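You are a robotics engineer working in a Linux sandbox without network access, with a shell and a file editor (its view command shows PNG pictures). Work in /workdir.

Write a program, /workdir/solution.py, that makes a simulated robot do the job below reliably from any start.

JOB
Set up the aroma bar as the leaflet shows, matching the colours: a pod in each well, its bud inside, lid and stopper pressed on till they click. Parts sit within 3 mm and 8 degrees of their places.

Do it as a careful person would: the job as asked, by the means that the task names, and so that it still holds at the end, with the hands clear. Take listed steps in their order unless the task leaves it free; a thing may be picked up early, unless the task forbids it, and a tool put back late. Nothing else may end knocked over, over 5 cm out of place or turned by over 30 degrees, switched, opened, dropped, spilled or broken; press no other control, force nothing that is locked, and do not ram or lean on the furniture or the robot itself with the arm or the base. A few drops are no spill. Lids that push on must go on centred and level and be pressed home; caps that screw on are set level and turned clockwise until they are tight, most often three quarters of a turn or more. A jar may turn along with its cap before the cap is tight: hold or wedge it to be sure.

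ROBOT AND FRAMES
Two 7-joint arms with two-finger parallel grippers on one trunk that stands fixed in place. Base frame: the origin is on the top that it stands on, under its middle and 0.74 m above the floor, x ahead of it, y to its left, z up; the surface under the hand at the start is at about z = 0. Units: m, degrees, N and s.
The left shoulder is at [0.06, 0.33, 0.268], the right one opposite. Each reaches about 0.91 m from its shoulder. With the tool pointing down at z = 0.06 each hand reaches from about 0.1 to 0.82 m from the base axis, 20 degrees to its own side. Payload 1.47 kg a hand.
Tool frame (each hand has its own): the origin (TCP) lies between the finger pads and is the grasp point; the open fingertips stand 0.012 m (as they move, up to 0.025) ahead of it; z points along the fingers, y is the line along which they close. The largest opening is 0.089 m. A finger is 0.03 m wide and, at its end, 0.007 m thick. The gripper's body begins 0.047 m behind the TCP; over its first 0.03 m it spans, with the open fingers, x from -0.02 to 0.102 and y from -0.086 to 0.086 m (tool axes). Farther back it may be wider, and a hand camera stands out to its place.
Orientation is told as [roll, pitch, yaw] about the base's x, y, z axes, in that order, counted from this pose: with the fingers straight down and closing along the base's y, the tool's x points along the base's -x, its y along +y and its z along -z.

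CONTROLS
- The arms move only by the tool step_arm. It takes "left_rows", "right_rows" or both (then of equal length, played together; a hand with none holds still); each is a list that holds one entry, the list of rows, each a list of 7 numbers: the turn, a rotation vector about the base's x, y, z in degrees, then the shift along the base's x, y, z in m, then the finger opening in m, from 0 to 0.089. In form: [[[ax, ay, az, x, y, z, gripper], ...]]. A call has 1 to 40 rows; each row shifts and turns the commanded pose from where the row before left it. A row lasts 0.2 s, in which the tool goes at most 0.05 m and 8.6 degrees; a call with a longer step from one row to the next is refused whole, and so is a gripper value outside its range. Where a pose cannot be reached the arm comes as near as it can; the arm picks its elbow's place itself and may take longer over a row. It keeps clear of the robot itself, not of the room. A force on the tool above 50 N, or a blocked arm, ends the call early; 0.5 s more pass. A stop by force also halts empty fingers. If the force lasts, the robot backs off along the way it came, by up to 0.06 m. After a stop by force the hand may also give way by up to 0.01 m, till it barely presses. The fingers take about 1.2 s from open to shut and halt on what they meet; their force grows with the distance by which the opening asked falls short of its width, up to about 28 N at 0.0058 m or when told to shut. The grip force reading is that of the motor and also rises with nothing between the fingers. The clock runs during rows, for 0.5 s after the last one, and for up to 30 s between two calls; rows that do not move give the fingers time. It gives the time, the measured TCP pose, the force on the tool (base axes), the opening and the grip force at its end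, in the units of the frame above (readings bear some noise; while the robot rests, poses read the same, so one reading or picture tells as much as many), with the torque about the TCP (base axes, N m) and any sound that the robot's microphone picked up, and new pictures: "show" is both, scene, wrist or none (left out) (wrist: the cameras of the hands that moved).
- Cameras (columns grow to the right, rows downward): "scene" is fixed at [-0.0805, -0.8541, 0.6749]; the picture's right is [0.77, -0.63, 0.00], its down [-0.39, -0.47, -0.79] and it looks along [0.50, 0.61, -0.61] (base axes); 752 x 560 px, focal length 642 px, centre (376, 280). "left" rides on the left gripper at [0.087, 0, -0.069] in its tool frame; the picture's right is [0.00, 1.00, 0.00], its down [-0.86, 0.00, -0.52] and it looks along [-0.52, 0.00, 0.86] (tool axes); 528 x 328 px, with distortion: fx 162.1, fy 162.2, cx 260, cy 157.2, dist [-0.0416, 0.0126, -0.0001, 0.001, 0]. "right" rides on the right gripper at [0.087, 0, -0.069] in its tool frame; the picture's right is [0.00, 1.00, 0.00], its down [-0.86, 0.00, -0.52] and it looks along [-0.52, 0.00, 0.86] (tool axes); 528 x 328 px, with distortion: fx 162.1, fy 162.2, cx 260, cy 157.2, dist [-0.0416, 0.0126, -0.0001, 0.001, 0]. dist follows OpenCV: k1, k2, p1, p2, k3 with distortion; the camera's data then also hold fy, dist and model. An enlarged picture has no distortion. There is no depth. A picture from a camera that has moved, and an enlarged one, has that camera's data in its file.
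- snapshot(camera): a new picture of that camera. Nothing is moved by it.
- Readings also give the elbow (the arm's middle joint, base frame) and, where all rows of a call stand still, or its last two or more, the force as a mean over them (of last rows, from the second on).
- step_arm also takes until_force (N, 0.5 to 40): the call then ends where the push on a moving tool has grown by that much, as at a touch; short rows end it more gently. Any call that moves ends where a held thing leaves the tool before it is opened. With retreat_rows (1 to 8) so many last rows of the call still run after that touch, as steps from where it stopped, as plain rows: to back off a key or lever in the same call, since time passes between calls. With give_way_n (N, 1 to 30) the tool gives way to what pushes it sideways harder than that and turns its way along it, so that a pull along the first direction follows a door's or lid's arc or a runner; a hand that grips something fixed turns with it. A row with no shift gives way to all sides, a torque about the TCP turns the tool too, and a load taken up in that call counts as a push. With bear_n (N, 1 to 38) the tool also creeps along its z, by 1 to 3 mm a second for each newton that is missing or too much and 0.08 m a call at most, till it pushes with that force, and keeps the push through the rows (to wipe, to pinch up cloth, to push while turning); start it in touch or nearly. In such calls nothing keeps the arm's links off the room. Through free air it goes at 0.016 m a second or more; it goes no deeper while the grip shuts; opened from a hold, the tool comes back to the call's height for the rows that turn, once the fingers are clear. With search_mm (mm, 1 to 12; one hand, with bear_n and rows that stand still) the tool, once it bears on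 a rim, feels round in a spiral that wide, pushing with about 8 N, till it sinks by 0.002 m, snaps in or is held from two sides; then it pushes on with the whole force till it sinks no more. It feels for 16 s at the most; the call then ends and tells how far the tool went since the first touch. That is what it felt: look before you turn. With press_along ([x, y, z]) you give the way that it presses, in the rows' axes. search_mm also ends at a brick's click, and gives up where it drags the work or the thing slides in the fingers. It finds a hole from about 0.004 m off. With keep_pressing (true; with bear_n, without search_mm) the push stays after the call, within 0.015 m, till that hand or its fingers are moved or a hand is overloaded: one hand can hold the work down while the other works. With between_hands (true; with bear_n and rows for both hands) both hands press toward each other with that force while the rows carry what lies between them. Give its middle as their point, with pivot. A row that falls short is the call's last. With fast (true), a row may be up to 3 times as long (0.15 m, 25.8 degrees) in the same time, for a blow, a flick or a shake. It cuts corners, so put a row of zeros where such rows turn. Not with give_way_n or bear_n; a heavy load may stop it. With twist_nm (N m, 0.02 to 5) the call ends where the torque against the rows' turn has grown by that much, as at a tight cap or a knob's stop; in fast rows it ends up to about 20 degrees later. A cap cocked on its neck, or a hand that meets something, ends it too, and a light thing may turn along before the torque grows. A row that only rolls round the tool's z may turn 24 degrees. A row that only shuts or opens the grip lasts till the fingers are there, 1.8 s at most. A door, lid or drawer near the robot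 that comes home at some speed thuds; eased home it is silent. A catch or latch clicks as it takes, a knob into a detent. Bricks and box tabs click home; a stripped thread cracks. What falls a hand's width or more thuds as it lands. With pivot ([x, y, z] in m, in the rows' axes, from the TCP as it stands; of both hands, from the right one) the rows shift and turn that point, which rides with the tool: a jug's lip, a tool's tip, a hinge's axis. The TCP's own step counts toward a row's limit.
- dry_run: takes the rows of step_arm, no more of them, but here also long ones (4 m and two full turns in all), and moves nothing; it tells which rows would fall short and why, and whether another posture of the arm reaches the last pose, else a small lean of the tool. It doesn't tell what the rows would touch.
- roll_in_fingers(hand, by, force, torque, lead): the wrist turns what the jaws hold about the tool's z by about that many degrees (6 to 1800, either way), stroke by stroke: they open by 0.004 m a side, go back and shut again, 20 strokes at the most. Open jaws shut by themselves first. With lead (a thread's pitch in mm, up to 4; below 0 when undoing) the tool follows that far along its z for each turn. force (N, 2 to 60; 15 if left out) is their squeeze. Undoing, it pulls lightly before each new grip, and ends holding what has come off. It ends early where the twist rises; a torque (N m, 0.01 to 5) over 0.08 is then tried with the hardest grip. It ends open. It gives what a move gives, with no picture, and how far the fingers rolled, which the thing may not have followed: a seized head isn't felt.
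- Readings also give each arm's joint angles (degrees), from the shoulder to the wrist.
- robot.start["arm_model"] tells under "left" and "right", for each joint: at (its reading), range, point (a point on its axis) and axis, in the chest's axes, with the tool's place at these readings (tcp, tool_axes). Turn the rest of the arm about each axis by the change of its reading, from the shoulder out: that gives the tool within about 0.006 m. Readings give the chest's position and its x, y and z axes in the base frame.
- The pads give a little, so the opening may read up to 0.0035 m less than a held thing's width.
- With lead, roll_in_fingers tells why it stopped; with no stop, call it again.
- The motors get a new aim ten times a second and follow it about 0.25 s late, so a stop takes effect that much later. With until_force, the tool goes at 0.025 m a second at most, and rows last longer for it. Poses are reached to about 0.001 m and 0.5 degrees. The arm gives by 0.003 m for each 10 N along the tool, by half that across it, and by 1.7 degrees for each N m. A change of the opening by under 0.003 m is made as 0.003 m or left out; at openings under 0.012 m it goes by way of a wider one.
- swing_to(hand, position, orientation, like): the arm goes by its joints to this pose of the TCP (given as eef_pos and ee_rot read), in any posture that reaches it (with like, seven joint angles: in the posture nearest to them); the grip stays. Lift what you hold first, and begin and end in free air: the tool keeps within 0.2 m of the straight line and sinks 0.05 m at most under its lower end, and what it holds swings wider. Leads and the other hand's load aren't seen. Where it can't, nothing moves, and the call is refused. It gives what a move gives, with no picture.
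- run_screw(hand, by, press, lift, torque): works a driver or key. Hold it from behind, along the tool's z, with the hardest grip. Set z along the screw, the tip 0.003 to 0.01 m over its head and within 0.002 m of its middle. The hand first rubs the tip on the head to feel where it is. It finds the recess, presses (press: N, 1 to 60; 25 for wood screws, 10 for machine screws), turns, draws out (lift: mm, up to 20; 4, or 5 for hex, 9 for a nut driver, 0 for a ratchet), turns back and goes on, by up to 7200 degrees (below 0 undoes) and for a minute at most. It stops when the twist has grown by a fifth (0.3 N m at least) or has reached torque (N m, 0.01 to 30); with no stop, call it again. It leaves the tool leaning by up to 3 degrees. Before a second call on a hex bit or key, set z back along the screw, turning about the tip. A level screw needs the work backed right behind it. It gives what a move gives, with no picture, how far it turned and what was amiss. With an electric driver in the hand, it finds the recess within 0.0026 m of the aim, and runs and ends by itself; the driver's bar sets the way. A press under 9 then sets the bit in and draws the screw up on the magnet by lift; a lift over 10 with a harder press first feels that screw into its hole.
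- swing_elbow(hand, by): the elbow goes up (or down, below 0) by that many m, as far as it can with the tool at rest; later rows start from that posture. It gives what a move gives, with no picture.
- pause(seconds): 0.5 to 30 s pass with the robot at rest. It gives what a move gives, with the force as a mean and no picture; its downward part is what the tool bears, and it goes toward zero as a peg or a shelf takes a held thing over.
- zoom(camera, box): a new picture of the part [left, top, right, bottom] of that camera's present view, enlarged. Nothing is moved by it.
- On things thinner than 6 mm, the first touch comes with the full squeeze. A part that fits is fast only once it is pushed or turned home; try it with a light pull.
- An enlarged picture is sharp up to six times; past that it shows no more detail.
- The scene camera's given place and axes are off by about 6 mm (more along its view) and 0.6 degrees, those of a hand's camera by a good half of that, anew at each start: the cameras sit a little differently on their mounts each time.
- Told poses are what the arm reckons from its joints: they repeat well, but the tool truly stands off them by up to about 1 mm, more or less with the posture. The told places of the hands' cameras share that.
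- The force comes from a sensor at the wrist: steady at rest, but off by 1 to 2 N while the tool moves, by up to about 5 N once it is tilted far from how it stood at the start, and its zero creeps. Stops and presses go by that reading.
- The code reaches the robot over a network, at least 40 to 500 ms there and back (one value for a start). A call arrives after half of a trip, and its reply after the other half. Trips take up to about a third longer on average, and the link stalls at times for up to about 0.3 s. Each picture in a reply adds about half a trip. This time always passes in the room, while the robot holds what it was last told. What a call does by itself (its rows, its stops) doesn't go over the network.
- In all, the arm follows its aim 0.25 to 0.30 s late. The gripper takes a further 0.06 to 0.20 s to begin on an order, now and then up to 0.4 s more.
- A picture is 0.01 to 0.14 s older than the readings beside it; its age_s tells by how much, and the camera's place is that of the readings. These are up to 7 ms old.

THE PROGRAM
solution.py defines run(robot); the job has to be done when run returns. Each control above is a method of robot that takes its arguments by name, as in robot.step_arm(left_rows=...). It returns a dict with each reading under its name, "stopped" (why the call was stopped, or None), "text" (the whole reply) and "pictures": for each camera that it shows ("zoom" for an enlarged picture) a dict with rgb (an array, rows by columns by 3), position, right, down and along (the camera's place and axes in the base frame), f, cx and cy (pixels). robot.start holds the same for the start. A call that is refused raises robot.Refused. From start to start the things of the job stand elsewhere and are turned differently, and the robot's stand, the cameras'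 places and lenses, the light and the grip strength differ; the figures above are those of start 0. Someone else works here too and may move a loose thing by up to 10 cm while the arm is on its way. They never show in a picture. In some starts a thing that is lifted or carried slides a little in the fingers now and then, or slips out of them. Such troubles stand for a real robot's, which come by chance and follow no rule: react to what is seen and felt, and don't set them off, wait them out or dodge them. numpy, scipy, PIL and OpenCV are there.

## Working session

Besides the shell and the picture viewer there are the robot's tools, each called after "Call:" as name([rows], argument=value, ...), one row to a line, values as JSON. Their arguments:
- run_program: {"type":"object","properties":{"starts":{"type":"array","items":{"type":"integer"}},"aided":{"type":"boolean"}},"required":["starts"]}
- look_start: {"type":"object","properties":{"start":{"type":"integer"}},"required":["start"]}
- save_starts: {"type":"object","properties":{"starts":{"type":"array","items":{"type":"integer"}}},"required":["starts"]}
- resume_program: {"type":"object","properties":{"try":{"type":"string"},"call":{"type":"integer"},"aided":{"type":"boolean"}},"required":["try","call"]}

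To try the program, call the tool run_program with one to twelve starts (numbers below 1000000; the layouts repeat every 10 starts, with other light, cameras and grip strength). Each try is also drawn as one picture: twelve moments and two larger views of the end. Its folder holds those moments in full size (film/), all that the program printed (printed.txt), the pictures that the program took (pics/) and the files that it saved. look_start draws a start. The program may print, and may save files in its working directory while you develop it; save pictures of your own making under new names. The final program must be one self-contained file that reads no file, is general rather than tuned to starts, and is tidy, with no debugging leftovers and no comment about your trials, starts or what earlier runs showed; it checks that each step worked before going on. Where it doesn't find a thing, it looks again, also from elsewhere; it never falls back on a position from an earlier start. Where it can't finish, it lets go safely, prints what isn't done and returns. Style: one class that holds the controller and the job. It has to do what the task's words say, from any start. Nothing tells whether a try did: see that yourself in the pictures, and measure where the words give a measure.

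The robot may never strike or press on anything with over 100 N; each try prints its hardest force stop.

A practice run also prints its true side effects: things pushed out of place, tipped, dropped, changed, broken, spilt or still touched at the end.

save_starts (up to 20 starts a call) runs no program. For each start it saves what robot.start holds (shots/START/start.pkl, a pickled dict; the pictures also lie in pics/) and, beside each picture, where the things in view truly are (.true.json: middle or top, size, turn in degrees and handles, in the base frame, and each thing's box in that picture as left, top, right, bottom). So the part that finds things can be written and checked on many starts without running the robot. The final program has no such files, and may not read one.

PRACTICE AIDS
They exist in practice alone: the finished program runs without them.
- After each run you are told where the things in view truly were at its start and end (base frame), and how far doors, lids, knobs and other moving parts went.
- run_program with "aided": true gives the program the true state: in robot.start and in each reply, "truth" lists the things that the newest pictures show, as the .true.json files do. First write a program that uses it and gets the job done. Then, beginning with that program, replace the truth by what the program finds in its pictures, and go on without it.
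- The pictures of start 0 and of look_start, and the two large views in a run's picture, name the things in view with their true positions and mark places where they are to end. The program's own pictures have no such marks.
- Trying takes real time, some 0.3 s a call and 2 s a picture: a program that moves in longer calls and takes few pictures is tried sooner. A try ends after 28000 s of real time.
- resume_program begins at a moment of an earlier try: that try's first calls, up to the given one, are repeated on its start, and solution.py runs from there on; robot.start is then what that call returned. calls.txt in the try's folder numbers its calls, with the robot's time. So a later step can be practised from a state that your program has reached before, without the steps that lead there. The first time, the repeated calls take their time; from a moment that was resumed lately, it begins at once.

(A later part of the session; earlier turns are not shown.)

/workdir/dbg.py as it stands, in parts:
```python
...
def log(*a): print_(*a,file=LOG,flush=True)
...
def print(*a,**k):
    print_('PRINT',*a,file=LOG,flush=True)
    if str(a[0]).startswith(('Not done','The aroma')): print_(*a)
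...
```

Call:
run_program(starts=[90,61,62,63,64,65,66,67,68,69], aided=true)

```text
start 90: the program ran to its end; ended at 720 s after 506 calls; force stops 0; side effects: none; picture: runs/035_start90/film.png
truly, at the start (base frame, m): aroma plinth middle [0.259, -0.128, 0.014], turned -50.0 degrees; aroma pod middle [0.189, 0.075, 0.024], turned -90.0 degrees; sample bud middle [0.463, -0.155, 0.014], turned -7.0 degrees; aroma pod middle [0.579, 0.162, 0.024], turned 42.0 degrees; sample bud middle [0.457, -0.041, 0.014], turned 5.0 degrees; aroma pod middle [0.483, 0.161, 0.024], turned 82.0 degrees; sample bud middle [0.46, -0.097, 0.014], turned 17.0 degrees; pod lid middle [0.259, -0.542, 0.007], turned 14.0 degrees; pod stopper middle [0.28, -0.424, 0.011], turned 68.0 degrees; pod lid middle [0.322, -0.348, 0.007], turned 71.0 degrees; pod stopper middle [0.483, -0.553, 0.011], turned 145.0 degrees; pod lid middle [0.449, -0.453, 0.007], turned -104.0 degrees; pod stopper middle [0.446, -0.235, 0.011], turned 177.0 degrees; stopper block middle [0.455, -0.315, 0.008], turned -90.0 degrees; sample dish middle [0.459, -0.098, 0.006], turned -87.0 degrees; leaflet middle [0.641, -0.158, 0.133], turned -93.0 degrees
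truly, at the end (base frame, m): aroma plinth middle [0.259, -0.128, 0.014], turned -50.0 degrees; aroma pod middle [0.209, -0.046, 0.042], turned -120.0 degrees; sample bud middle [0.208, -0.042, 0.044], turned -23.0 degrees; aroma pod middle [0.27, -0.12, 0.042], turned -48.0 degrees; sample bud middle [0.269, -0.122, 0.044], turned 45.0 degrees; aroma pod middle [0.33, -0.192, 0.042], turned 142.0 degrees; sample bud middle [0.33, -0.195, 0.044], turned -16.0 degrees; pod lid middle [0.209, -0.046, 0.067], turned -135.0 degrees; pod stopper middle [0.209, -0.046, 0.078], turned 113.0 degrees; pod lid middle [0.27, -0.12, 0.067], turned 160.0 degrees; pod stopper middle [0.27, -0.12, 0.078], turned 174.0 degrees; pod lid middle [0.33, -0.192, 0.067], turned -104.0 degrees; pod stopper middle [0.33, -0.192, 0.078], turned 139.0 degrees
The aroma bar is set up.

start 61: the program ran to its end; ended at 810 s after 468 calls; force stops 0; side effects: none; picture: runs/035_start61/film.png
truly, at the start (base frame, m): aroma plinth middle [0.269, 0.285, 0.014], turned 42.0 degrees; aroma pod middle [0.729, 0.257, 0.024], turned -127.0 degrees; sample bud middle [0.444, 0.147, 0.014], turned -55.0 degrees; aroma pod middle [0.665, 0.399, 0.024], turned -102.0 degrees; sample bud middle [0.525, 0.227, 0.014], turned -43.0 degrees; aroma pod middle [0.438, 0.281, 0.024], turned -45.0 degrees; sample bud middle [0.485, 0.187, 0.014], turned -31.0 degrees; pod lid middle [0.194, 0.043, 0.007], turned -59.0 degrees; pod stopper middle [0.328, 0.127, 0.011], turned 152.0 degrees; pod lid middle [0.069, -0.116, 0.007], turned 71.0 degrees; pod stopper middle [0.122, 0.141, 0.011], turned 10.0 degrees; pod lid middle [0.193, -0.167, 0.007], turned 165.0 degrees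; pod stopper middle [0.235, 0.107, 0.011], turned 66.0 degrees; leaflet middle [0.563, 0.004, 0.133], turned -136.0 degrees; stopper block middle [0.311, 0.021, 0.008], turned -135.0 degrees; sample dish middle [0.484, 0.187, 0.006], turned -135.0 degrees
truly, at the end (base frame, m): aroma plinth middle [0.269, 0.285, 0.014], turned 42.0 degrees; aroma pod middle [0.192, 0.229, 0.042], turned 129.0 degrees; sample bud middle [0.189, 0.23, 0.044], turned -179.0 degrees; aroma pod middle [0.261, 0.293, 0.042], turned -101.0 degrees; sample bud middle [0.254, 0.293, 0.045], turned -98.0 degrees; aroma pod middle [0.332, 0.358, 0.042], turned -15.0 degrees; sample bud middle [0.336, 0.362, 0.044], turned -35.0 degrees; pod lid middle [0.192, 0.229, 0.067], turned 16.0 degrees; pod stopper middle [0.192, 0.229, 0.078], turned -133.0 degrees; pod lid middle [0.261, 0.293, 0.067], turned 131.0 degrees; pod stopper middle [0.261, 0.293, 0.078], turned 10.0 degrees; pod lid middle [0.332, 0.358, 0.067], turned -164.0 degrees; pod stopper middle [0.332, 0.358, 0.078], turned 111.0 degrees
The aroma bar is set up.

start 62: the program ran to its end; ended at 705 s after 465 calls; force stops 0; side effects: none; picture: runs/035_start62/film.png
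truly, at the start (base frame, m): aroma plinth middle [0.284, -0.254, 0.014], turned 102.0 degrees; aroma pod middle [0.092, -0.146, 0.024], turned -145.0 degrees; sample bud middle [0.421, -0.075, 0.014], turned 42.0 degrees; aroma pod middle [0.293, 0.17, 0.024], turned -67.0 degrees; sample bud middle [0.331, -0.004, 0.014], turned 54.0 degrees; sample bud middle [0.376, -0.04, 0.014], turned 66.0 degrees; pod lid middle [0.666, -0.517, 0.007], turned 82.0 degrees; pod stopper middle [0.466, -0.382, 0.011], turned -137.0 degrees; pod lid middle [0.594, -0.357, 0.007], turned 140.0 degrees; pod stopper middle [0.551, -0.286, 0.011], turned 112.0 degrees; pod lid middle [0.779, -0.249, 0.007], turned 17.0 degrees; pod stopper middle [0.607, -0.165, 0.011], turned 2.0 degrees; leaflet middle [0.601, 0.033, 0.133], turned -45.0 degrees; sample dish middle [0.376, -0.04, 0.006], turned -38.0 degrees; stopper block middle [0.545, -0.184, 0.008], turned -45.0 degrees
truly, at the end (base frame, m): aroma plinth middle [0.284, -0.254, 0.014], turned 102.0 degrees; aroma pod middle [0.294, -0.349, 0.042], turned -144.0 degrees; sample bud middle [0.293, -0.343, 0.044], turned 28.0 degrees; aroma pod middle [0.274, -0.255, 0.042], turned -171.0 degrees; sample bud middle [0.272, -0.25, 0.044], turned 34.0 degrees; aroma pod middle [0.252, -0.162, 0.042], turned 102.0 degrees; sample bud middle [0.251, -0.16, 0.044], turned 38.0 degrees; pod lid middle [0.294, -0.349, 0.067], turned 8.0 degrees; pod stopper middle [0.294, -0.349, 0.078], turned -92.0 degrees; pod lid middle [0.274, -0.255, 0.067], turned -159.0 degrees; pod stopper middle [0.274, -0.255, 0.078], turned 173.0 degrees; pod lid middle [0.252, -0.162, 0.067], turned 138.0 degrees; pod stopper middle [0.252, -0.162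, 0.078], turned 93.0 degrees; vape box middle [0.007, 0.658, 0.011], turned -11.0 degrees
The aroma bar is set up.

start 63: the program ran to its end; ended at 675 s after 471 calls; force stops 0; side effects: none; picture: runs/035_start63/film.png
truly, at the start (base frame, m): aroma plinth middle [0.248, -0.205, 0.014], turned 75.0 degrees; sample bud middle [0.378, -0.021, 0.014], turned 31.0 degrees; aroma pod middle [0.09, 0.105, 0.024], turned 149.0 degrees; sample bud middle [0.304, 0.065, 0.014], turned 43.0 degrees; aroma pod middle [0.336, 0.215, 0.024], turned -77.0 degrees; sample bud middle [0.341, 0.022, 0.014], turned 55.0 degrees; pod lid middle [0.566, -0.501, 0.007], turned -120.0 degrees; pod stopper middle [0.757, -0.366, 0.011], turned 103.0 degrees; pod lid middle [0.766, -0.186, 0.007], turned -140.0 degrees; pod stopper middle [0.431, -0.077, 0.011], turned 165.0 degrees; pod lid middle [0.416, -0.366, 0.007], turned -153.0 degrees; pod stopper middle [0.564, -0.401, 0.011], turned 29.0 degrees; leaflet middle [0.593, 0.042, 0.133], turned -45.0 degrees; stopper block middle [0.545, -0.184, 0.008], turned -45.0 degrees; sample dish middle [0.34, 0.021, 0.006], turned -49.0 degrees
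truly, at the end (base frame, m): aroma plinth middle [0.248, -0.205, 0.014], turned 75.0 degrees; aroma pod middle [0.213, -0.294, 0.042], turned 29.0 degrees; sample bud middle [0.212, -0.292, 0.044], turned 19.0 degrees; aroma pod middle [0.237, -0.202, 0.042], turned 134.0 degrees; sample bud middle [0.235, -0.195, 0.044], turned 21.0 degrees; aroma pod middle [0.262, -0.11, 0.042], turned -122.0 degrees; sample bud middle [0.263, -0.108, 0.044], turned 74.0 degrees; pod lid middle [0.213, -0.294, 0.067], turned -135.0 degrees; pod stopper middle [0.213, -0.294, 0.078], turned 13.0 degrees; pod lid middle [0.237, -0.202, 0.067], turned -6.0 degrees; pod stopper middle [0.237, -0.202, 0.078], turned 75.0 degrees; pod lid middle [0.262, -0.11, 0.067], turned -124.0 degrees; pod stopper middle [0.262, -0.11, 0.078], turned 133.0 degrees; vape box middle [0.007, 0.658, 0.011], turned -11.0 degrees
The aroma bar is set up.

start 64: the program ran to its end; ended at 858 s after 474 calls; force stops 0; side effects: none; picture: runs/035_start64/film.png
truly, at the start (base frame, m): aroma plinth middle [0.307, -0.314, 0.014], turned 28.0 degrees; aroma pod middle [0.194, -0.02, 0.024], turned 56.0 degrees; sample bud middle [0.404, -0.075, 0.014], turned 28.0 degrees; aroma pod middle [0.188, -0.194, 0.024], turned 175.0 degrees; sample bud middle [0.333, 0.015, 0.014], turned 40.0 degrees; aroma pod middle [0.28, 0.126, 0.024], turned -60.0 degrees; sample bud middle [0.369, -0.03, 0.014], turned 52.0 degrees; pod lid middle [0.72, -0.304, 0.007], turned -152.0 degrees; pod stopper middle [0.461, -0.192, 0.011], turned -30.0 degrees; pod lid middle [0.492, -0.369, 0.007], turned -45.0 degrees; pod stopper middle [0.522, -0.248, 0.011], turned -173.0 degrees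; pod lid middle [0.627, -0.387, 0.007], turned -24.0 degrees; pod stopper middle [0.562, -0.358, 0.011], turned -73.0 degrees; leaflet middle [0.596, 0.024, 0.133], turned -49.0 degrees; sample dish middle [0.368, -0.03, 0.006], turned -52.0 degrees; stopper block middle [0.545, -0.184, 0.008], turned -45.0 degrees
truly, at the end (base frame, m): aroma plinth middle [0.307, -0.314, 0.014], turned 28.0 degrees; aroma pod middle [0.218, -0.348, 0.042], turned -62.0 degrees; sample bud middle [0.222, -0.345, 0.044], turned -50.0 degrees; aroma pod middle [0.301, -0.303, 0.042], turned 176.0 degrees; sample bud middle [0.3, -0.301, 0.044], turned 1.0 degrees; aroma pod middle [0.386, -0.259, 0.042], turned -79.0 degrees; sample bud middle [0.382, -0.256, 0.044], turned 71.0 degrees; pod lid middle [0.218, -0.348, 0.067], turned -77.0 degrees; pod stopper middle [0.218, -0.348, 0.078], turned -60.0 degrees; pod lid middle [0.301, -0.303, 0.067], turned 0.0 degrees; pod stopper middle [0.301, -0.303, 0.078], turned -129.0 degrees; pod lid middle [0.386, -0.259, 0.067], turned 35.0 degrees; pod stopper middle [0.386, -0.259, 0.078], turned -86.0 degrees; vape box middle [0.007, 0.658, 0.011], turned -11.0 degrees
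The aroma bar is set up.

start 65: the program ran to its end; ended at 935 s after 595 calls; force stops 0; side effects: none; picture: runs/035_start65/film.png
truly, at the start (base frame, m): aroma plinth middle [0.295, 0.126, 0.014], turned -139.0 degrees; aroma pod middle [0.482, 0.363, 0.024], turned -97.0 degrees; sample bud middle [0.426, 0.03, 0.014], turned -53.0 degrees; aroma pod middle [0.702, 0.239, 0.024], turned -129.0 degrees; sample bud middle [0.503, 0.114, 0.014], turned -41.0 degrees; aroma pod middle [0.593, 0.248, 0.024], turned -38.0 degrees; sample bud middle [0.465, 0.072, 0.014], turned -29.0 degrees; pod lid middle [-0.01, -0.111, 0.007], turned 158.0 degrees; pod stopper middle [0.166, 0.144, 0.011], turned -117.0 degrees; pod lid middle [0.151, -0.107, 0.007], turned 44.0 degrees; pod stopper middle [0.178, -0.022, 0.011], turned -157.0 degrees; pod lid middle [0.225, -0.214, 0.007], turned -40.0 degrees; pod stopper middle [0.168, -0.181, 0.011], turned 72.0 degrees; leaflet middle [0.575, -0.057, 0.133], turned -133.0 degrees; stopper block middle [0.311, -0.049, 0.008], turned -135.0 degrees; sample dish middle [0.464, 0.072, 0.006], turned -133.0 degrees
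truly, at the end (base frame, m): aroma plinth middle [0.295, 0.126, 0.014], turned -139.0 degrees; aroma pod middle [0.375, 0.18, 0.042], turned -95.0 degrees; sample bud middle [0.373, 0.177, 0.044], turned -70.0 degrees; aroma pod middle [0.303, 0.117, 0.042], turned -166.0 degrees; sample bud middle [0.299, 0.124, 0.045], turned 37.0 degrees; aroma pod middle [0.231, 0.056, 0.042], turned -27.0 degrees; sample bud middle [0.236, 0.053, 0.044], turned -97.0 degrees; pod lid middle [0.375, 0.18, 0.067], turned 128.0 degrees; pod stopper middle [0.375, 0.18, 0.078], turned -117.0 degrees; pod lid middle [0.303, 0.117, 0.067], turned 90.0 degrees; pod stopper middle [0.303, 0.117, 0.078], turned 157.0 degrees; pod lid middle [0.231, 0.056, 0.067], turned -39.0 degrees; pod stopper middle [0.231, 0.056, 0.078], turned 42.0 degrees
The aroma bar is set up.

start 66: the program ran to its end; ended at 742 s after 476 calls; force stops 0; side effects: none; picture: runs/035_start66/film.png
truly, at the start (base frame, m): aroma plinth middle [0.334, -0.322, 0.014], turned 100.0 degrees; sample bud middle [0.362, -0.036, 0.014], turned 47.0 degrees; aroma pod middle [0.217, 0.134, 0.024], turned -174.0 degrees; sample bud middle [0.267, 0.027, 0.014], turned 59.0 degrees; aroma pod middle [0.208, -0.137, 0.024], turned -71.0 degrees; sample bud middle [0.314, -0.005, 0.014], turned 71.0 degrees; pod lid middle [0.613, -0.447, 0.007], turned 33.0 degrees; pod stopper middle [0.475, -0.457, 0.011], turned 41.0 degrees; pod lid middle [0.753, -0.338, 0.007], turned -113.0 degrees; pod stopper middle [0.468, -0.068, 0.011], turned -2.0 degrees; pod lid middle [0.648, -0.247, 0.007], turned 42.0 degrees; pod stopper middle [0.531, -0.249, 0.011], turned 35.0 degrees; leaflet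 middle [0.6, 0.029, 0.133], turned -47.0 degrees; sample dish middle [0.314, -0.005, 0.006], turned -33.0 degrees; stopper block middle [0.545, -0.184, 0.008], turned -45.0 degrees; flower tin middle [0.339, 0.354, 0.023], turned -73.0 degrees
truly, at the end (base frame, m): aroma plinth middle [0.334, -0.322, 0.014], turned 100.0 degrees; aroma pod middle [0.339, -0.418, 0.042], turned -27.0 degrees; sample bud middle [0.338, -0.415, 0.044], turned 44.0 degrees; aroma pod middle [0.323, -0.324, 0.042], turned 53.0 degrees; aroma pod middle [0.307, -0.23, 0.042], turned -72.0 degrees; sample bud middle [0.311, -0.235, 0.044], turned 38.0 degrees; pod lid middle [0.339, -0.418, 0.067], turned -12.0 degrees; pod stopper middle [0.339, -0.418, 0.078], turned 11.0 degrees; pod lid middle [0.323, -0.324, 0.067], turned 157.0 degrees; pod stopper middle [0.323, -0.324, 0.078], turned -76.0 degrees; pod lid middle [0.307, -0.23, 0.067], turned -3.0 degrees; pod stopper middle [0.307, -0.23, 0.078], turned 5.0 degrees; vape box middle [0.007, 0.658, 0.011], turned -11.0 degrees
The aroma bar is set up.

start 67: the program ran to its end; ended at 599 s after 457 calls; force stops 0; side effects: none; picture: runs/035_start67/film.png
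truly, at the start (base frame, m): aroma plinth middle [0.349, 0.359, 0.014], turned 51.0 degrees; aroma pod middle [0.683, 0.385, 0.024], turned -48.0 degrees; sample bud middle [0.397, 0.141, 0.014], turned -52.0 degrees; aroma pod middle [0.505, 0.329, 0.024], turned -147.0 degrees; sample bud middle [0.474, 0.225, 0.014], turned -40.0 degrees; aroma pod middle [0.567, 0.507, 0.024], turned -54.0 degrees; sample bud middle [0.436, 0.183, 0.014], turned -28.0 degrees; pod lid middle [0.091, 0.114, 0.007], turned -177.0 degrees; pod stopper middle [0.386, 0.04, 0.011], turned -125.0 degrees; pod lid middle [0.24, -0.155, 0.007], turned 44.0 degrees; pod stopper middle [0.243, 0.175, 0.011], turned 131.0 degrees; pod lid middle [0.354, -0.094, 0.007], turned -96.0 degrees; pod stopper middle [0.394, 0.256, 0.011], turned -81.0 degrees; leaflet middle [0.593, 0.062, 0.133], turned -133.0 degrees; stopper block middle [0.311, 0.021, 0.008], turned -135.0 degrees; sample dish middle [0.435, 0.184, 0.006], turned -132.0 degrees
truly, at the end (base frame, m): aroma plinth middle [0.349, 0.359, 0.014], turned 51.0 degrees; aroma pod middle [0.281, 0.292, 0.042], turned -124.0 degrees; sample bud middle [0.282, 0.293, 0.044], turned 3.0 degrees; aroma pod middle [0.341, 0.366, 0.042], turned -117.0 degrees; sample bud middle [0.342, 0.362, 0.044], turned -7.0 degrees; aroma pod middle [0.4, 0.44, 0.042], turned -25.0 degrees; sample bud middle [0.406, 0.434, 0.045], turned 41.0 degrees; pod lid middle [0.281, 0.292, 0.067], turned -148.0 degrees; pod stopper middle [0.281, 0.292, 0.078], turned -49.0 degrees; pod lid middle [0.341, 0.366, 0.067], turned 164.0 degrees; pod stopper middle [0.341, 0.366, 0.078], turned 131.0 degrees; pod lid middle [0.4, 0.44, 0.067], turned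 40.0 degrees; pod stopper middle [0.4, 0.44, 0.078], turned -81.0 degrees
The aroma bar is set up.

start 68: the program ran to its end; ended at 1319 s after 830 calls; force stops 0; side effects: none; picture: runs/035_start68/film.png
truly, at the start (base frame, m): aroma plinth middle [0.253, -0.114, 0.014], turned -54.0 degrees; aroma pod middle [0.092, 0.039, 0.024], turned -36.0 degrees; sample bud middle [0.317, 0.035, 0.014], turned 33.0 degrees; aroma pod middle [0.331, 0.277, 0.024], turned 97.0 degrees; sample bud middle [0.239, 0.118, 0.014], turned 45.0 degrees; aroma pod middle [0.097, 0.199, 0.024], turned 148.0 degrees; sample bud middle [0.278, 0.077, 0.014], turned 57.0 degrees; pod lid middle [0.536, -0.396, 0.007], turned 159.0 degrees; pod stopper middle [0.409, -0.011, 0.011], turned 71.0 degrees; pod lid middle [0.43, -0.252, 0.007], turned -35.0 degrees; pod stopper middle [0.498, -0.299, 0.011], turned -12.0 degrees; pod lid middle [0.604, -0.283, 0.007], turned 139.0 degrees; pod stopper middle [0.328, -0.393, 0.011], turned 162.0 degrees; leaflet middle [0.534, 0.062, 0.133], turned -43.0 degrees; sample dish middle [0.277, 0.076, 0.006], turned -47.0 degrees; stopper block middle [0.474, -0.113, 0.008], turned -45.0 degrees
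truly, at the end (base frame, m): aroma plinth middle [0.253, -0.114, 0.014], turned -54.0 degrees; aroma pod middle [0.207, -0.029, 0.042], turned -33.0 degrees; sample bud middle [0.205, -0.028, 0.043], turned -8.0 degrees; aroma pod middle [0.264, -0.106, 0.042], turned -9.0 degrees; sample bud middle [0.263, -0.102, 0.044], turned 10.0 degrees; aroma pod middle [0.319, -0.183, 0.042], turned 102.0 degrees; sample bud middle [0.318, -0.185, 0.044], turned 111.0 degrees; pod lid middle [0.207, -0.029, 0.067], turned -124.0 degrees; pod stopper middle [0.207, -0.029, 0.078], turned 71.0 degrees; pod lid middle [0.264, -0.106, 0.067], turned -20.0 degrees; pod stopper middle [0.264, -0.106, 0.078], turned 3.0 degrees; pod lid middle [0.319, -0.183, 0.067], turned 124.0 degrees; pod stopper middle [0.319, -0.183, 0.078], turned 163.0 degrees; flower tin middle [0.184, 0.481, 0.023], turned -80.0 degrees
The aroma bar is set up.

start 69: the program ran to its end; ended at 817 s after 486 calls; force stops 0; side effects: none; picture: runs/035_start69/film.png
truly, at the start (base frame, m): aroma plinth middle [0.348, -0.217, 0.014], turned -34.0 degrees; aroma pod middle [0.123, -0.058, 0.024], turned -156.0 degrees; sample bud middle [0.443, -0.096, 0.014], turned 26.0 degrees; aroma pod middle [0.305, 0.099, 0.024], turned -133.0 degrees; sample bud middle [0.375, -0.004, 0.014], turned 38.0 degrees; aroma pod middle [0.188, 0.042, 0.024], turned -47.0 degrees; sample bud middle [0.409, -0.05, 0.014], turned 50.0 degrees; pod lid middle [0.74, -0.398, 0.007], turned -9.0 degrees; pod stopper middle [0.515, -0.404, 0.011], turned 151.0 degrees; pod lid middle [0.538, -0.318, 0.007], turned -45.0 degrees; pod stopper middle [0.446, -0.411, 0.011], turned -101.0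 degrees; pod lid middle [0.638, -0.335, 0.007], turned -159.0 degrees; pod stopper middle [0.499, -0.207, 0.011], turned 160.0 degrees; leaflet middle [0.583, 0.052, 0.133], turned -47.0 degrees; sample dish middle [0.409, -0.05, 0.006], turned -54.0 degrees; stopper block middle [0.545, -0.184, 0.008], turned -45.0 degrees
truly, at the end (base frame, m): aroma plinth middle [0.348, -0.217, 0.014], turned -34.0 degrees; aroma pod middle [0.277, -0.153, 0.042], turned -156.0 degrees; sample bud middle [0.273, -0.153, 0.044], turned 56.0 degrees; aroma pod middle [0.356, -0.207, 0.042], turned 168.0 degrees; sample bud middle [0.353, -0.205, 0.044], turned 42.0 degrees; aroma pod middle [0.434, -0.261, 0.042], turned -48.0 degrees; sample bud middle [0.431, -0.258, 0.044], turned 29.0 degrees; pod lid middle [0.277, -0.153, 0.067], turned 111.0 degrees; pod stopper middle [0.277, -0.153, 0.078], turned -119.0 degrees; pod lid middle [0.356, -0.207, 0.067], turned 0.0 degrees; pod stopper middle [0.356, -0.207, 0.078], turned -56.0 degrees; pod lid middle [0.434, -0.261, 0.067], turned -115.0 degrees; pod stopper middle [0.434, -0.261, 0.078], turned 160.0 degrees
The aroma bar is set up.
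```

```bash
cd /workdir && grep -E "PRINT|REFUSED|STOP|SHORT|FAILED|NOWAY" runs/035_start*/log.txt | grep -v "is set up" | sed 's/runs.035_start//; s/.log.txt//' | cut -c1-250; grep -E "budtop orange" runs/035_start66/log.txt; python3 - <<'E'
import re,glob,collections,numpy as np
d=collections.defaultdict(list)
for f in glob.glob('/workdir/runs/035_*/log.txt'):
    k=0
    for l in open(f):
        if '  take ' in l: k=0
        m=re.search(r'lastlook (\w+) (\S+) (\[.*\])',l)
        if m: k+=1;d[m[1],min(k,3)].append((float(m[2]),round(float(np.linalg.norm(eval(m[3]))),1)))
for k in sorted(d): print(k,len(d[k]),sorted(x[0] for x in d[k])[:7],sorted(x[1] for x in d[k])[-5:])
E
```

```text
61:  [179] STOP stopped in row 1 (left hand): the held thing left the tool; the commanded pose is now the measured o [([0.5254, 0.2278, 0.0317], 0.0223, 2.1), ([0.204, -0.7248, 0.3792], 0.0137, 0.1)]
62:  [173] STOP stopped in row 1 (right hand): the held thing left the tool; the commanded pose is now the measured  [([0.2034, 0.7252, 0.3798], 0.0139, 0.1), ([0.3303, -0.0042, 0.0319], 0.0264, 1.4)]
62:  [301] STOP stopped in row 1 (right hand): the held thing left the tool; the commanded pose is now the measured  [([0.2034, 0.725, 0.3796], 0.0139, 0.0), ([0.2726, -0.2563, 0.0994], 0.0299, 0.4)]
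63:  [146] STOP stopped in row 1 (right hand): the held thing left the tool; the commanded pose is now the measured  [([0.2032, 0.7246, 0.3797], 0.0145, 0.1), ([0.3795, -0.02, 0.0337], 0.0296, 0.9)]
63:  [207] STOP stopped in row 1 (right hand): the held thing left the tool; the commanded pose is now the measured  [([0.2036, 0.7247, 0.3795], 0.0145, 0.1), ([0.3389, 0.0199, 0.0314], 0.0213, 0.1)]
63:  [213] STOP stopped in row 1 (right hand): the held thing left the tool; the commanded pose is now the measured  [([0.2035, 0.7248, 0.3794], 0.0145, 0.1), ([0.3388, 0.0199, 0.0313], 0.0201, 0.5)]
63:  [347] STOP stopped in row 1 (right hand): the held thing left the tool; the commanded pose is now the measured  [([0.2037, 0.7246, 0.3794], 0.0145, 0.1), ([0.2635, -0.1081, 0.0992], 0.0196, 0.0)]
64:PRINT The orange lid: it is no longer where it was seen.
64:  [312] STOP stopped in row 1 (right hand): the held thing left the tool; the commanded pose is now the measured  [([0.2032, 0.7246, 0.3798], 0.0141, 0.1), ([0.3016, -0.3031, 0.0993], 0.0153, 0.2)]
65:  [129] STOP stopped (left hand): the held thing left the tool; the commanded pose is now the measured one [([0.2306, 0.054, 0.1173], 0.044, 0.0), ([0.2037, -0.7244, 0.3804], 0.0136, 0.1)]
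65:[129 205s]   NOWAY left [230.6, 54.0, 117.3] [230.5, 54.6, 117.7] it slipped out of the fingers
65:PRINT The violet pod: it slipped out of the fingers.
65:  [274] STOP stopped in row 1 (left hand): the held thing left the tool; the commanded pose is now the measured o [([0.5, 0.2977, 0.0382], 0.0213, 1.0), ([0.2036, -0.7244, 0.3803], 0.0136, 0.1)]
65:[335 538s]   NOWAY right [56.9, -108.3, 90.3] [-57.2, -121.4, 90.5] there is no clear way for the arm
66:  [190] STOP stopped in row 1 (right hand): the held thing left the tool; the commanded pose is now the measured  [([0.2038, 0.7246, 0.3799], 0.0136, 0.0), ([0.2656, 0.0263, 0.0415], 0.0205, 0.4)]
66:  [270] STOP stopped in row 1 (right hand): the held thing left the tool; the commanded pose is now the measured  [([0.2039, 0.7245, 0.3796], 0.0136, 0.0), ([0.3398, -0.4181, 0.0995], 0.0196, 0.0)]
68:  [332] STOP stopped in row 1 (left hand): the held thing left the tool; the commanded pose is now the measured o [([0.2377, 0.1174, 0.0421], 0.0208, 2.5), ([0.2041, -0.7249, 0.3793], 0.0888, 0.0)]
68:  [428] STOP stopped in row 3 (left hand): the held thing left the tool; the commanded pose is now the measured o [([0.2689, -0.0999, 0.117], 0.0088, 0.1), ([0.2042, -0.7249, 0.3793], 0.0888, 0.1)]
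68:PRINT The orange bud: it slipped out of the fingers.
68:PRINT The orange bud: the fingers did not close on it properly.
68:  [547] STOP stopped in row 1 (left hand): the held thing left the tool; the commanded pose is now the measured o [([0.2765, 0.0754, 0.031], 0.0212, 0.0), ([0.2042, -0.7249, 0.3793], 0.0888, 0.1)]
68:  [558] STOP stopped in row 1 (left hand): the held thing left the tool; the commanded pose is now the measured o [([0.2766, 0.0756, 0.0402], 0.02, 0.8), ([0.2042, -0.7249, 0.3793], 0.0888, 0.1)]
68:PRINT The green lid: it is no longer where it was seen.
69:PRINT The violet pod: it is no longer where it was seen.
69:  [167] STOP stopped in row 1 (right hand): the held thing left the tool; the commanded pose is now the measured  [([0.2037, 0.7242, 0.3794], 0.0136, 0.0), ([0.4416, -0.0964, 0.0317], 0.0208, 0.5)]
69:  [195] STOP stopped in row 1 (right hand): the held thing left the tool; the commanded pose is now the measured  [([0.2036, 0.7243, 0.3793], 0.0136, 0.1), ([0.3744, -0.0052, 0.0317], 0.0248, 0.0)]
69:  [224] STOP stopped in row 1 (right hand): the held thing left the tool; the commanded pose is now the measured  [([0.2036, 0.7242, 0.3794], 0.0136, 0.1), ([0.4079, -0.0504, 0.0316], 0.0208, 0.1)]
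90:  [174] STOP stopped in row 1 (right hand): the held thing left the tool; the commanded pose is now the measured  [([0.2032, 0.7249, 0.3796], 0.014, 0.1), ([0.4563, -0.041, 0.0314], 0.0248, 0.3)]
90:  [185] STOP stopped in row 1 (right hand): the held thing left the tool; the commanded pose is now the measured  [([0.2032, 0.725, 0.3796], 0.014, 0.1), ([0.4558, -0.0411, 0.0419], 0.02, 0.9)]
[204 332s]   budtop orange bud [0.4, 0.5, 52.0] ([-0.0, 0.4, 1.0], 0, [0.034, 0.054])
('bud', 1) 31 [0.73, 0.74, 0.77, 0.78, 0.79, 0.79, 0.79] [0.8, 0.8, 0.8, 0.9, 1.0]
('bud', 2) 31 [0.72, 0.73, 0.73, 0.74, 0.74, 0.74, 0.74] [1.5, 1.5, 1.7, 2.6, 3.0]
('lid', 1) 32 [0.79, 0.81, 0.82, 0.82, 0.83, 0.83, 0.83] [0.7, 0.7, 0.7, 0.9, 1.2]
('lid', 2) 32 [0.0, 0.0, 0.54, 0.77, 0.78, 0.8, 0.81] [0.9, 1.1, 1.1, 1.3, 1.4]
('lid', 3) 30 [0.6, 0.61, 0.63, 0.63, 0.64, 0.64, 0.65] [1.4, 1.4, 1.4, 1.7, 1.7]
('pod', 1) 31 [0.6, 0.67, 0.7, 0.71, 0.72, 0.72, 0.73] [0.4, 0.5, 0.6, 0.6, 1.1]
('pod', 2) 31 [0.0, 0.54, 0.55, 0.56, 0.58, 0.58, 0.61] [0.8, 0.8, 0.9, 1.2, 1.3]
('stopper', 1) 32 [0.94, 0.94, 0.94, 0.95, 0.95, 0.95, 0.96] [0.4, 0.4, 0.5, 0.6, 0.8]
('stopper', 2) 32 [0.87, 0.88, 0.91, 0.91, 0.91, 0.92, 0.92] [0.8, 0.9, 1.2, 1.3, 1.3]
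('stopper', 3) 30 [0.66, 0.66, 0.66, 0.67, 0.68, 0.68, 0.68] [1.8, 1.8, 1.8, 2.1, 2.2]
```

View /workdir/runs/035_start66/film.png

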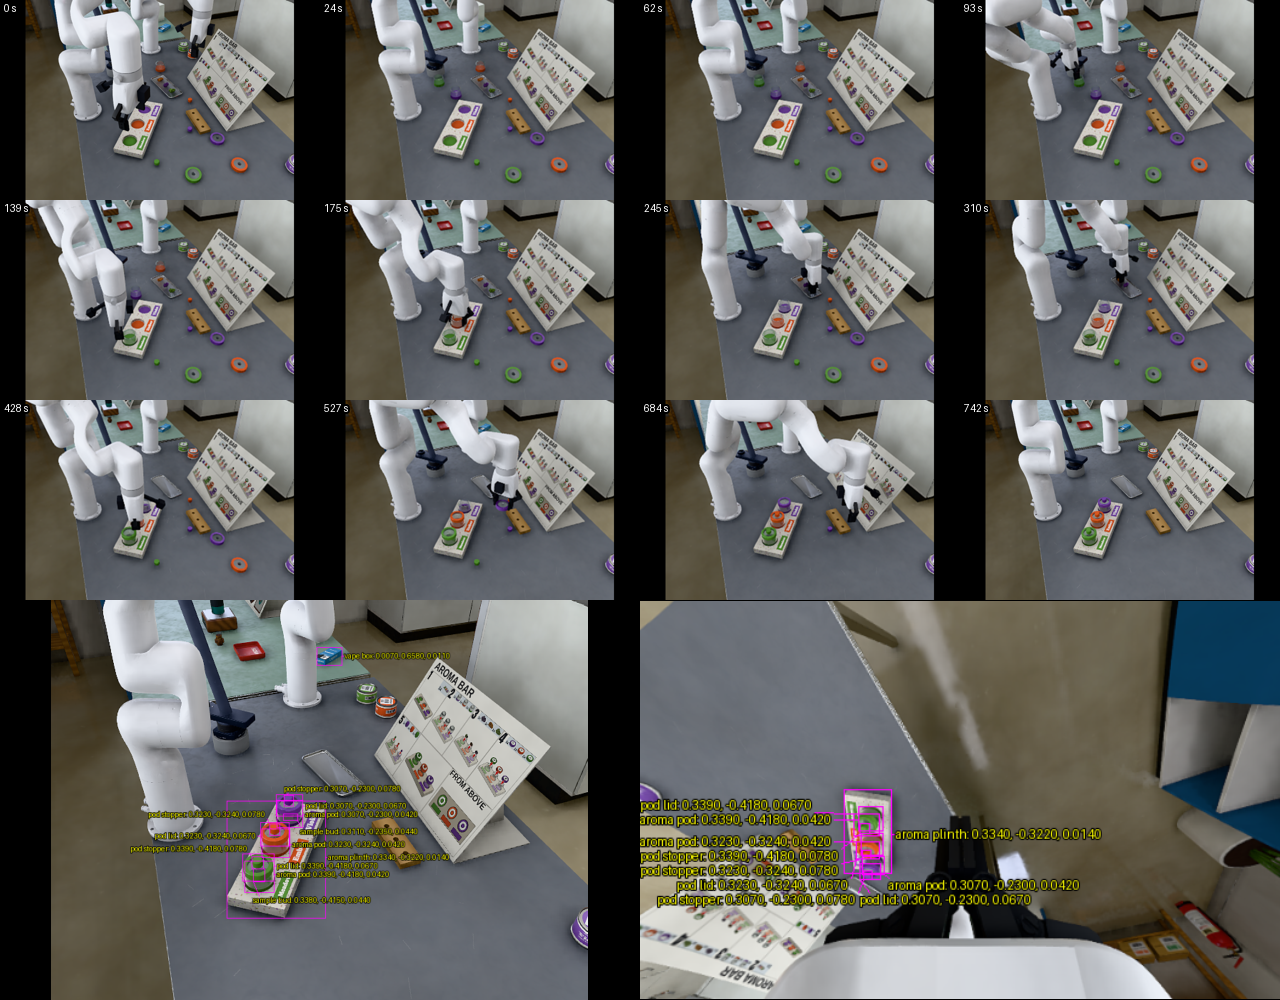

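View /workdir/start0/pics/000_scene.png

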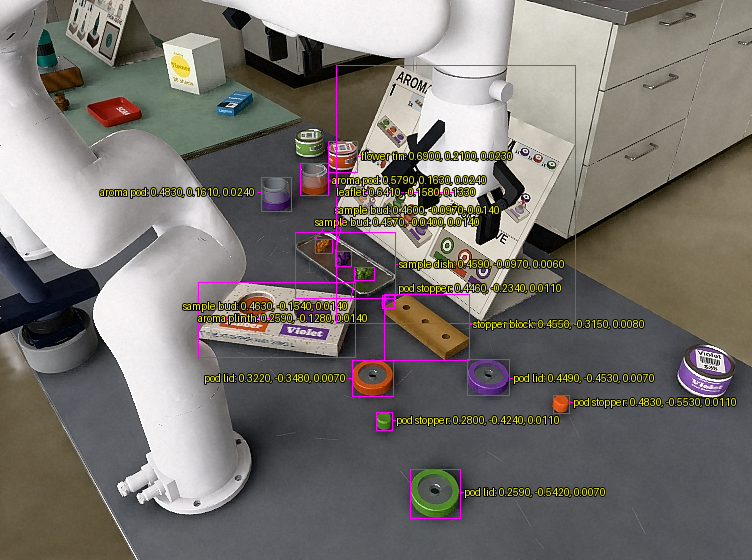

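```bash
cd /workdir && grep -vE "plinth|  sv |lastlook" runs/035_start68/log.txt | cut -c1-200 | sed -n 1,95p
```

```text
[47 80s] calib right [0.0, 1.9, -4.0] [-0.05 -0.18 -0.04]
[52 99s] locate green pod [91.5, 38.3, 24.0] tilt 0 hd 110 sc 0.74 | err [-0.5, -0.7, -0.0] true tilt 0 yaw -36.0
[52 99s]   take right cost 5.0 tilt 30 -> 30 spot [9.5, 0.0, 15.5] goal [205.2, -30.6, 42.0] [74.0, 16.0, 0.0, 131.0, 24.0, 58.0, 27.0]
[60 116s]   held [9.7, 0.0, 15.9] ('true', [9.6, -0.5, 16.1], 0) cmd 0.044 0.056 28.0
[68 126s]   lower [0.2, -0.3, 8.3]
[71 130s]   push 7 [-0.7, 0.2, -0.8] z 0.0681 False
[78 139s]   lower [-0.6, -0.2, 7.8]
[80 141s]   push 7 [0.1, 0.0, 0.1] z 0.0685 False
[87 150s]   lower [0.4, 0.1, 10.2]
[89 152s]   push 7 [0.1, 0.2, -0.1] z 0.0707 False
[96 162s]   lower [0.0, -0.1, 9.8]
[98 164s]   push 7 [-0.2, -0.1, -0.3] z 0.0701 False
[105 173s]   lower [-0.3, 0.4, 7.8]
[107 175s]   push 7 [-0.1, -0.3, -0.3] z 0.0681 False
[114 185s]   lower [-0.7, 0.4, 7.9]
[117 188s]   push 7 [-0.4, -1.0, -0.4] z 0.0681 False
[124 197s]   lower [0.0, 0.5, 9.9]
[126 199s]   push 7 [0.2, 0.2, 0.0] z 0.0705 False
[133 209s]   lower [0.6, 0.6, 10.0]
[135 211s]   push 7 [0.0, 0.1, 0.0] z 0.0706 False
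[142 220s]   lower [0.5, 0.7, 8.0]
[144 222s]   push 7 [0.3, -0.6, -0.8] z 0.0678 False
[144 222s]   letgo ('true', [9.9, -0.2, 16.0], 1) [9.7, 0.0, 15.9]
[151 231s]   seated green pod False [-2.7, -1.5, 0.4] [206.5, -30.8, 42.4] tilt 1 hd 20 sc 0.64 | err [-0.5, 0.2, 0.4] true tilt 0 yaw -36.0
[152 231s] locate green pod [206.5, -30.8, 42.4] tilt 1 hd 20 sc 0.64 | err [-0.5, 0.2, 0.4] true tilt 0 yaw -36.0
[152 231s]   take right cost 1.4 tilt 1 -> 0 spot [0.0, 0.0, 13.5] goal [208.4, -29.8, 42.0] [64.0, -5.0, 0.0, 156.0, 1.0, 30.0, 32.0]
[158 242s]   held [0.3, -0.0, 13.1] ('true', [0.4, -0.4, 13.9], 0) cmd 0.044 0.056 27.8
[164 250s]   lower [0.1, -0.3, 8.1]
[167 254s]   push 7 [-0.7, 0.5, -0.7] z 0.0625 False
[167 254s]   letgo ('true', [0.7, 0.2, 13.5], 1) [0.3, -0.0, 13.1]
[174 262s]   seated green pod False [-2.3, -0.6, -2.5] [205.9, -30.9, 39.5] tilt 4 hd 41 sc 0.60 | err [-1.1, -0.9, -2.5] true tilt 0 yaw -29.0
[175 262s] locate green pod [205.9, -30.9, 39.5] tilt 4 hd 41 sc 0.60 | err [-1.1, -0.9, -2.5] true tilt 0 yaw -29.0
[175 262s]   take right cost 1.9 tilt 4 -> 0 spot [0.0, 0.0, 13.5] goal [207.6, -30.6, 42.0] [63.0, -3.0, 0.0, 153.0, 3.0, 34.0, 16.0]
[181 274s]   held [0.3, 0.0, 14.2] ('true', [2.2, -0.5, 11.4], 0) cmd 0.044 0.0556 27.9
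[187 282s]   lower [-0.4, 0.5, 5.2]
[190 286s]   push 7 [-0.2, -0.1, -0.3] z 0.0611 False
[190 286s]   letgo ('true', [2.3, -0.1, 12.1], 4) [0.3, 0.0, 14.2]
[197 294s]   seated green pod True [-1.3, -0.9, -1.2] [206.0, -31.8, 40.8] tilt 1 hd 35 sc 0.60 | err [-1.0, -1.8, -1.2] true tilt 0 yaw -34.0
[197 294s] locate green pod [206.0, -31.8, 40.8] tilt 1 hd 35 sc 0.60 | err [-1.0, -1.8, -1.2] true tilt 0 yaw -34.0
[197 294s] INSTALLED green pod cpu 8.5
[202 302s] locate orange pod [331.1, 276.9, 24.0] tilt 0 hd 76 sc 0.77 | err [0.1, -0.1, -0.0] true tilt 0 yaw 97.0
[202 302s]   take right cost 1.9 tilt 0 -> 0 spot [0.0, 0.0, 13.5] goal [263.7, -107.3, 42.0] [66.0, 51.0, 0.0, 73.0, 0.0, 56.0, -114.0]
[210 318s]   held [-0.7, 0.0, 13.1] ('true', [-0.8, 0.7, 12.7], 0) cmd 0.044 0.0556 27.8
[218 334s]   lower [0.1, 0.1, 6.8]
[224 340s]   push 7 [0.1, 0.8, -6.9] z 0.055 False
[224 340s]   letgo ('true', [-0.3, 0.2, 13.0], 0) [-0.7, 0.0, 13.1]
[231 350s]   seated orange pod True [-0.0, 0.8, 0.4] [263.5, -106.5, 42.4] tilt 1 hd 100 sc 0.71 | err [-0.5, -0.5, 0.4] true tilt 0 yaw -8.0
[231 350s] locate orange pod [263.5, -106.5, 42.4] tilt 1 hd 100 sc 0.71 | err [-0.5, -0.5, 0.4] true tilt 0 yaw -8.0
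[231 350s] INSTALLED orange pod cpu 3.8
[236 361s] locate violet pod [96.8, 198.2, 24.0] tilt 0 hd -25 sc 0.73 | err [-0.2, -0.8, -0.0] true tilt 0 yaw 148.0
[236 361s]   take right cost 5.2 tilt 20 -> 20 spot [-8.0, 0.0, 21.5] goal [319.9, -183.7, 42.0] [82.0, 22.0, 0.0, 126.0, 40.0, 25.0, 92.0]
[244 378s]   held [-7.7, 0.0, 21.2] ('true', [-7.9, -0.8, 20.7], 0) cmd 0.044 0.0553 27.8
[255 398s]   lower [0.4, 0.1, -0.2]
[257 400s]   push 7 [0.2, 0.2, 0.0] z 0.0591 False
[257 400s]   letgo ('true', [-7.9, -0.5, 21.1], 0) [-7.7, 0.0, 21.2]
[264 410s]   seated violet pod True [-0.2, 0.0, 0.3] [317.7, -183.5, 42.3] tilt 1 hd -32 sc 0.68 | err [-0.3, -0.5, 0.3] true tilt 0 yaw 103.0
[264 410s] locate violet pod [317.7, -183.5, 42.3] tilt 1 hd -32 sc 0.68 | err [-0.3, -0.5, 0.3] true tilt 0 yaw 103.0
[264 410s] INSTALLED violet pod cpu 6.5
[281 441s] calib left [-4.5, -2.7, -5.1] [0.13 0.51 0.19]
[285 449s] locate green bud [314.7, 34.7, 14.0] tilt 90 hd 29 sc 0.77 | err [-2.3, -0.3, 0.0] true tilt 0 yaw 33.0
[285 449s]   take left cost 3.1 tilt 0 -> 0 spot [0.0, 0.0, 17.7] goal [206.1, -30.4, 74.5] [49.0, 8.0, 0.0, 146.0, 0.0, 26.0, -102.0]
[303 482s]   held [-0.1, 0.0, 17.7] ('true', [-1.5, -0.3, 17.5], 0) cmd 0.02 0.0204 0.5
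[309 492s]   letgo ('true', [-1.1, -0.2, 18.0], 0) [-0.1, 0.0, 17.7]
[316 501s]   budtop green bud [-3.0, 4.4, 50.0] ([-1.2, 2.4, 0.0], 62, [0.028, 0.058])
[316 501s] locate green bud [203.2, -25.9, 36.0] tilt 0 hd 0 sc 0.00 | err [-1.8, 2.1, -7.0] true tilt 62 yaw -8.0
[316 501s] INSTALLED green bud cpu 4.1
[320 506s] locate orange bud [237.4, 118.0, 14.0] tilt 90 hd 38 sc 0.75 | err [-1.6, 0.0, 0.0] true tilt 0 yaw 45.0
[320 506s]   take left cost 3.2 tilt 0 -> 0 spot [0.0, 0.0, 17.7] goal [261.9, -107.3, 74.5] [50.0, -10.0, 0.0, 168.0, 0.0, 22.0, -92.0]
  [332] STOP stopped in row 1 (left hand): the held thing left the tool; the commanded pose is now the measured o [([0.2377, 0.1174, 0.0421], 0.0208, 2.5), ([0.2041, -0.7249, 0.3793], 0.0888, 0.0)]
[333 530s]   held [-0.3, 0.0, 17.9] ('true', [-1.6, 0.4, 17.7], 0) cmd 0.021 0.0208 2.0
[338 541s]   letgo ('true', [-2.3, 0.4, 17.3], 0) [-0.3, 0.0, 17.9]
[345 550s]   budtop orange bud [7.2, 7.1, 63.0] ([8.9, 6.2, 10.0], 77, [0.03, 0.076])
[346 550s] locate orange bud [269.2, -100.2, 49.0] tilt 0 hd 0 sc 0.00 | err [-1.8, 0.8, -4.0] true tilt 77 yaw 19.0
[346 550s]   take left cost 0.6 tilt 0 -> 35 spot [0.0, 0.0, 42.2] goal 0 [64.0, 12.0, 0.0, 125.0, -0.0, 43.0, -116.0]
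  [428] STOP stopped in row 3 (left hand): the held thing left the tool; the commanded pose is now the measured o [([0.2689, -0.0999, 0.117], 0.0088, 0.1), ([0.2042, -0.7249, 0.3793], 0.0888, 0.1)]
PRINT The orange bud: it slipped out of the fingers.
[434 687s]   budtop orange bud [7.2, 6.9, 63.0] ([9.0, 5.9, 10.0], 72, [0.029, 0.076])
[435 687s] locate orange bud [269.2, -100.1, 49.0] tilt 0 hd 0 sc 0.00 | err [-1.8, 0.9, -4.0] true tilt 72 yaw 5.0
[435 687s]   take left cost 0.6 tilt 0 -> 35 spot [0.0, 0.0, 42.2] goal 0 [64.0, 12.0, 0.0, 125.0, -0.0, 43.0, -101.0]
PRINT The orange bud: the fingers did not close on it properly.
[536 849s]   budtop orange bud [0.7, 5.2, 51.0] ([1.2, 4.9, 1.0], 60, [0.029, 0.059])
[536 849s] locate orange bud [262.5, -101.7, 37.0] tilt 0 hd 0 sc 0.00 | err [-0.5, 0.3, -7.0] true tilt 60 yaw 11.0
[536 849s] INSTALLED orange bud cpu 4.7
[540 854s] locate violet bud [276.4, 75.7, 14.0] tilt 90 hd 55 sc 0.79 | err [-1.6, -1.3, 0.0] true tilt 0 yaw 57.0
[540 854s]   take left cost 4.3 tilt 0 -> 0 spot [0.0, 0.0, 17.7] goal [317.8, -183.7, 74.5] [50.0, -0.0, 0.0, 157.0, 0.0, 24.0, -75.0]
  [547] STOP stopped in row 1 (left hand): the held thing left the tool; the commanded pose is now the measured o [([0.2765, 0.0754, 0.031], 0.0212, 0.0), ([0.2042, -0.7249, 0.3793], 0.0888, 0.1)]
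  [558] STOP stopped in row 1 (left hand): the held thing left the tool; the commanded pose is now the measured o [([0.2766, 0.0756, 0.0402], 0.02, 0.8), ([0.2042, -0.7249, 0.3793], 0.0888, 0.1)]
[559 889s]   held [-0.2, 0.0, 17.1] ('true', [-1.1, -0.2, 16.9], 0) cmd 0.02 0.02 0.8
[564 899s]   letgo ('true', [-0.4, -0.3, 16.7], 0) [-0.2, 0.0, 17.1]
[571 908s]   budtop violet bud [-0.7, -2.2, 54.0] ([-0.7, -2.2, 1.0], 0, [0.034, 0.054])
[571 908s] locate violet bud [317.1, -186.0, 40.0] tilt 0 hd 0 sc 0.00 | err [0.1, 0.0, -4.0] true tilt 0 yaw 112.0
[571 908s] INSTALLED violet bud cpu 2.3
[580 927s] locate green lid [535.4, -395.8, 7.0] tilt 0 hd 26 sc 0.82 | err [-0.6, 0.2, 0.0] true tilt 0 yaw 159.0
[580 927s]   take right cost 1.5 tilt 0 -> 0 spot [0.0, 0.0, 16.6] goal [205.8, -30.3, 67.0] [-8.0, 22.0, 0.0, 126.0, 0.0, 32.0, -38.0]
PRINT The green lid: it is no longer where it was seen.
```

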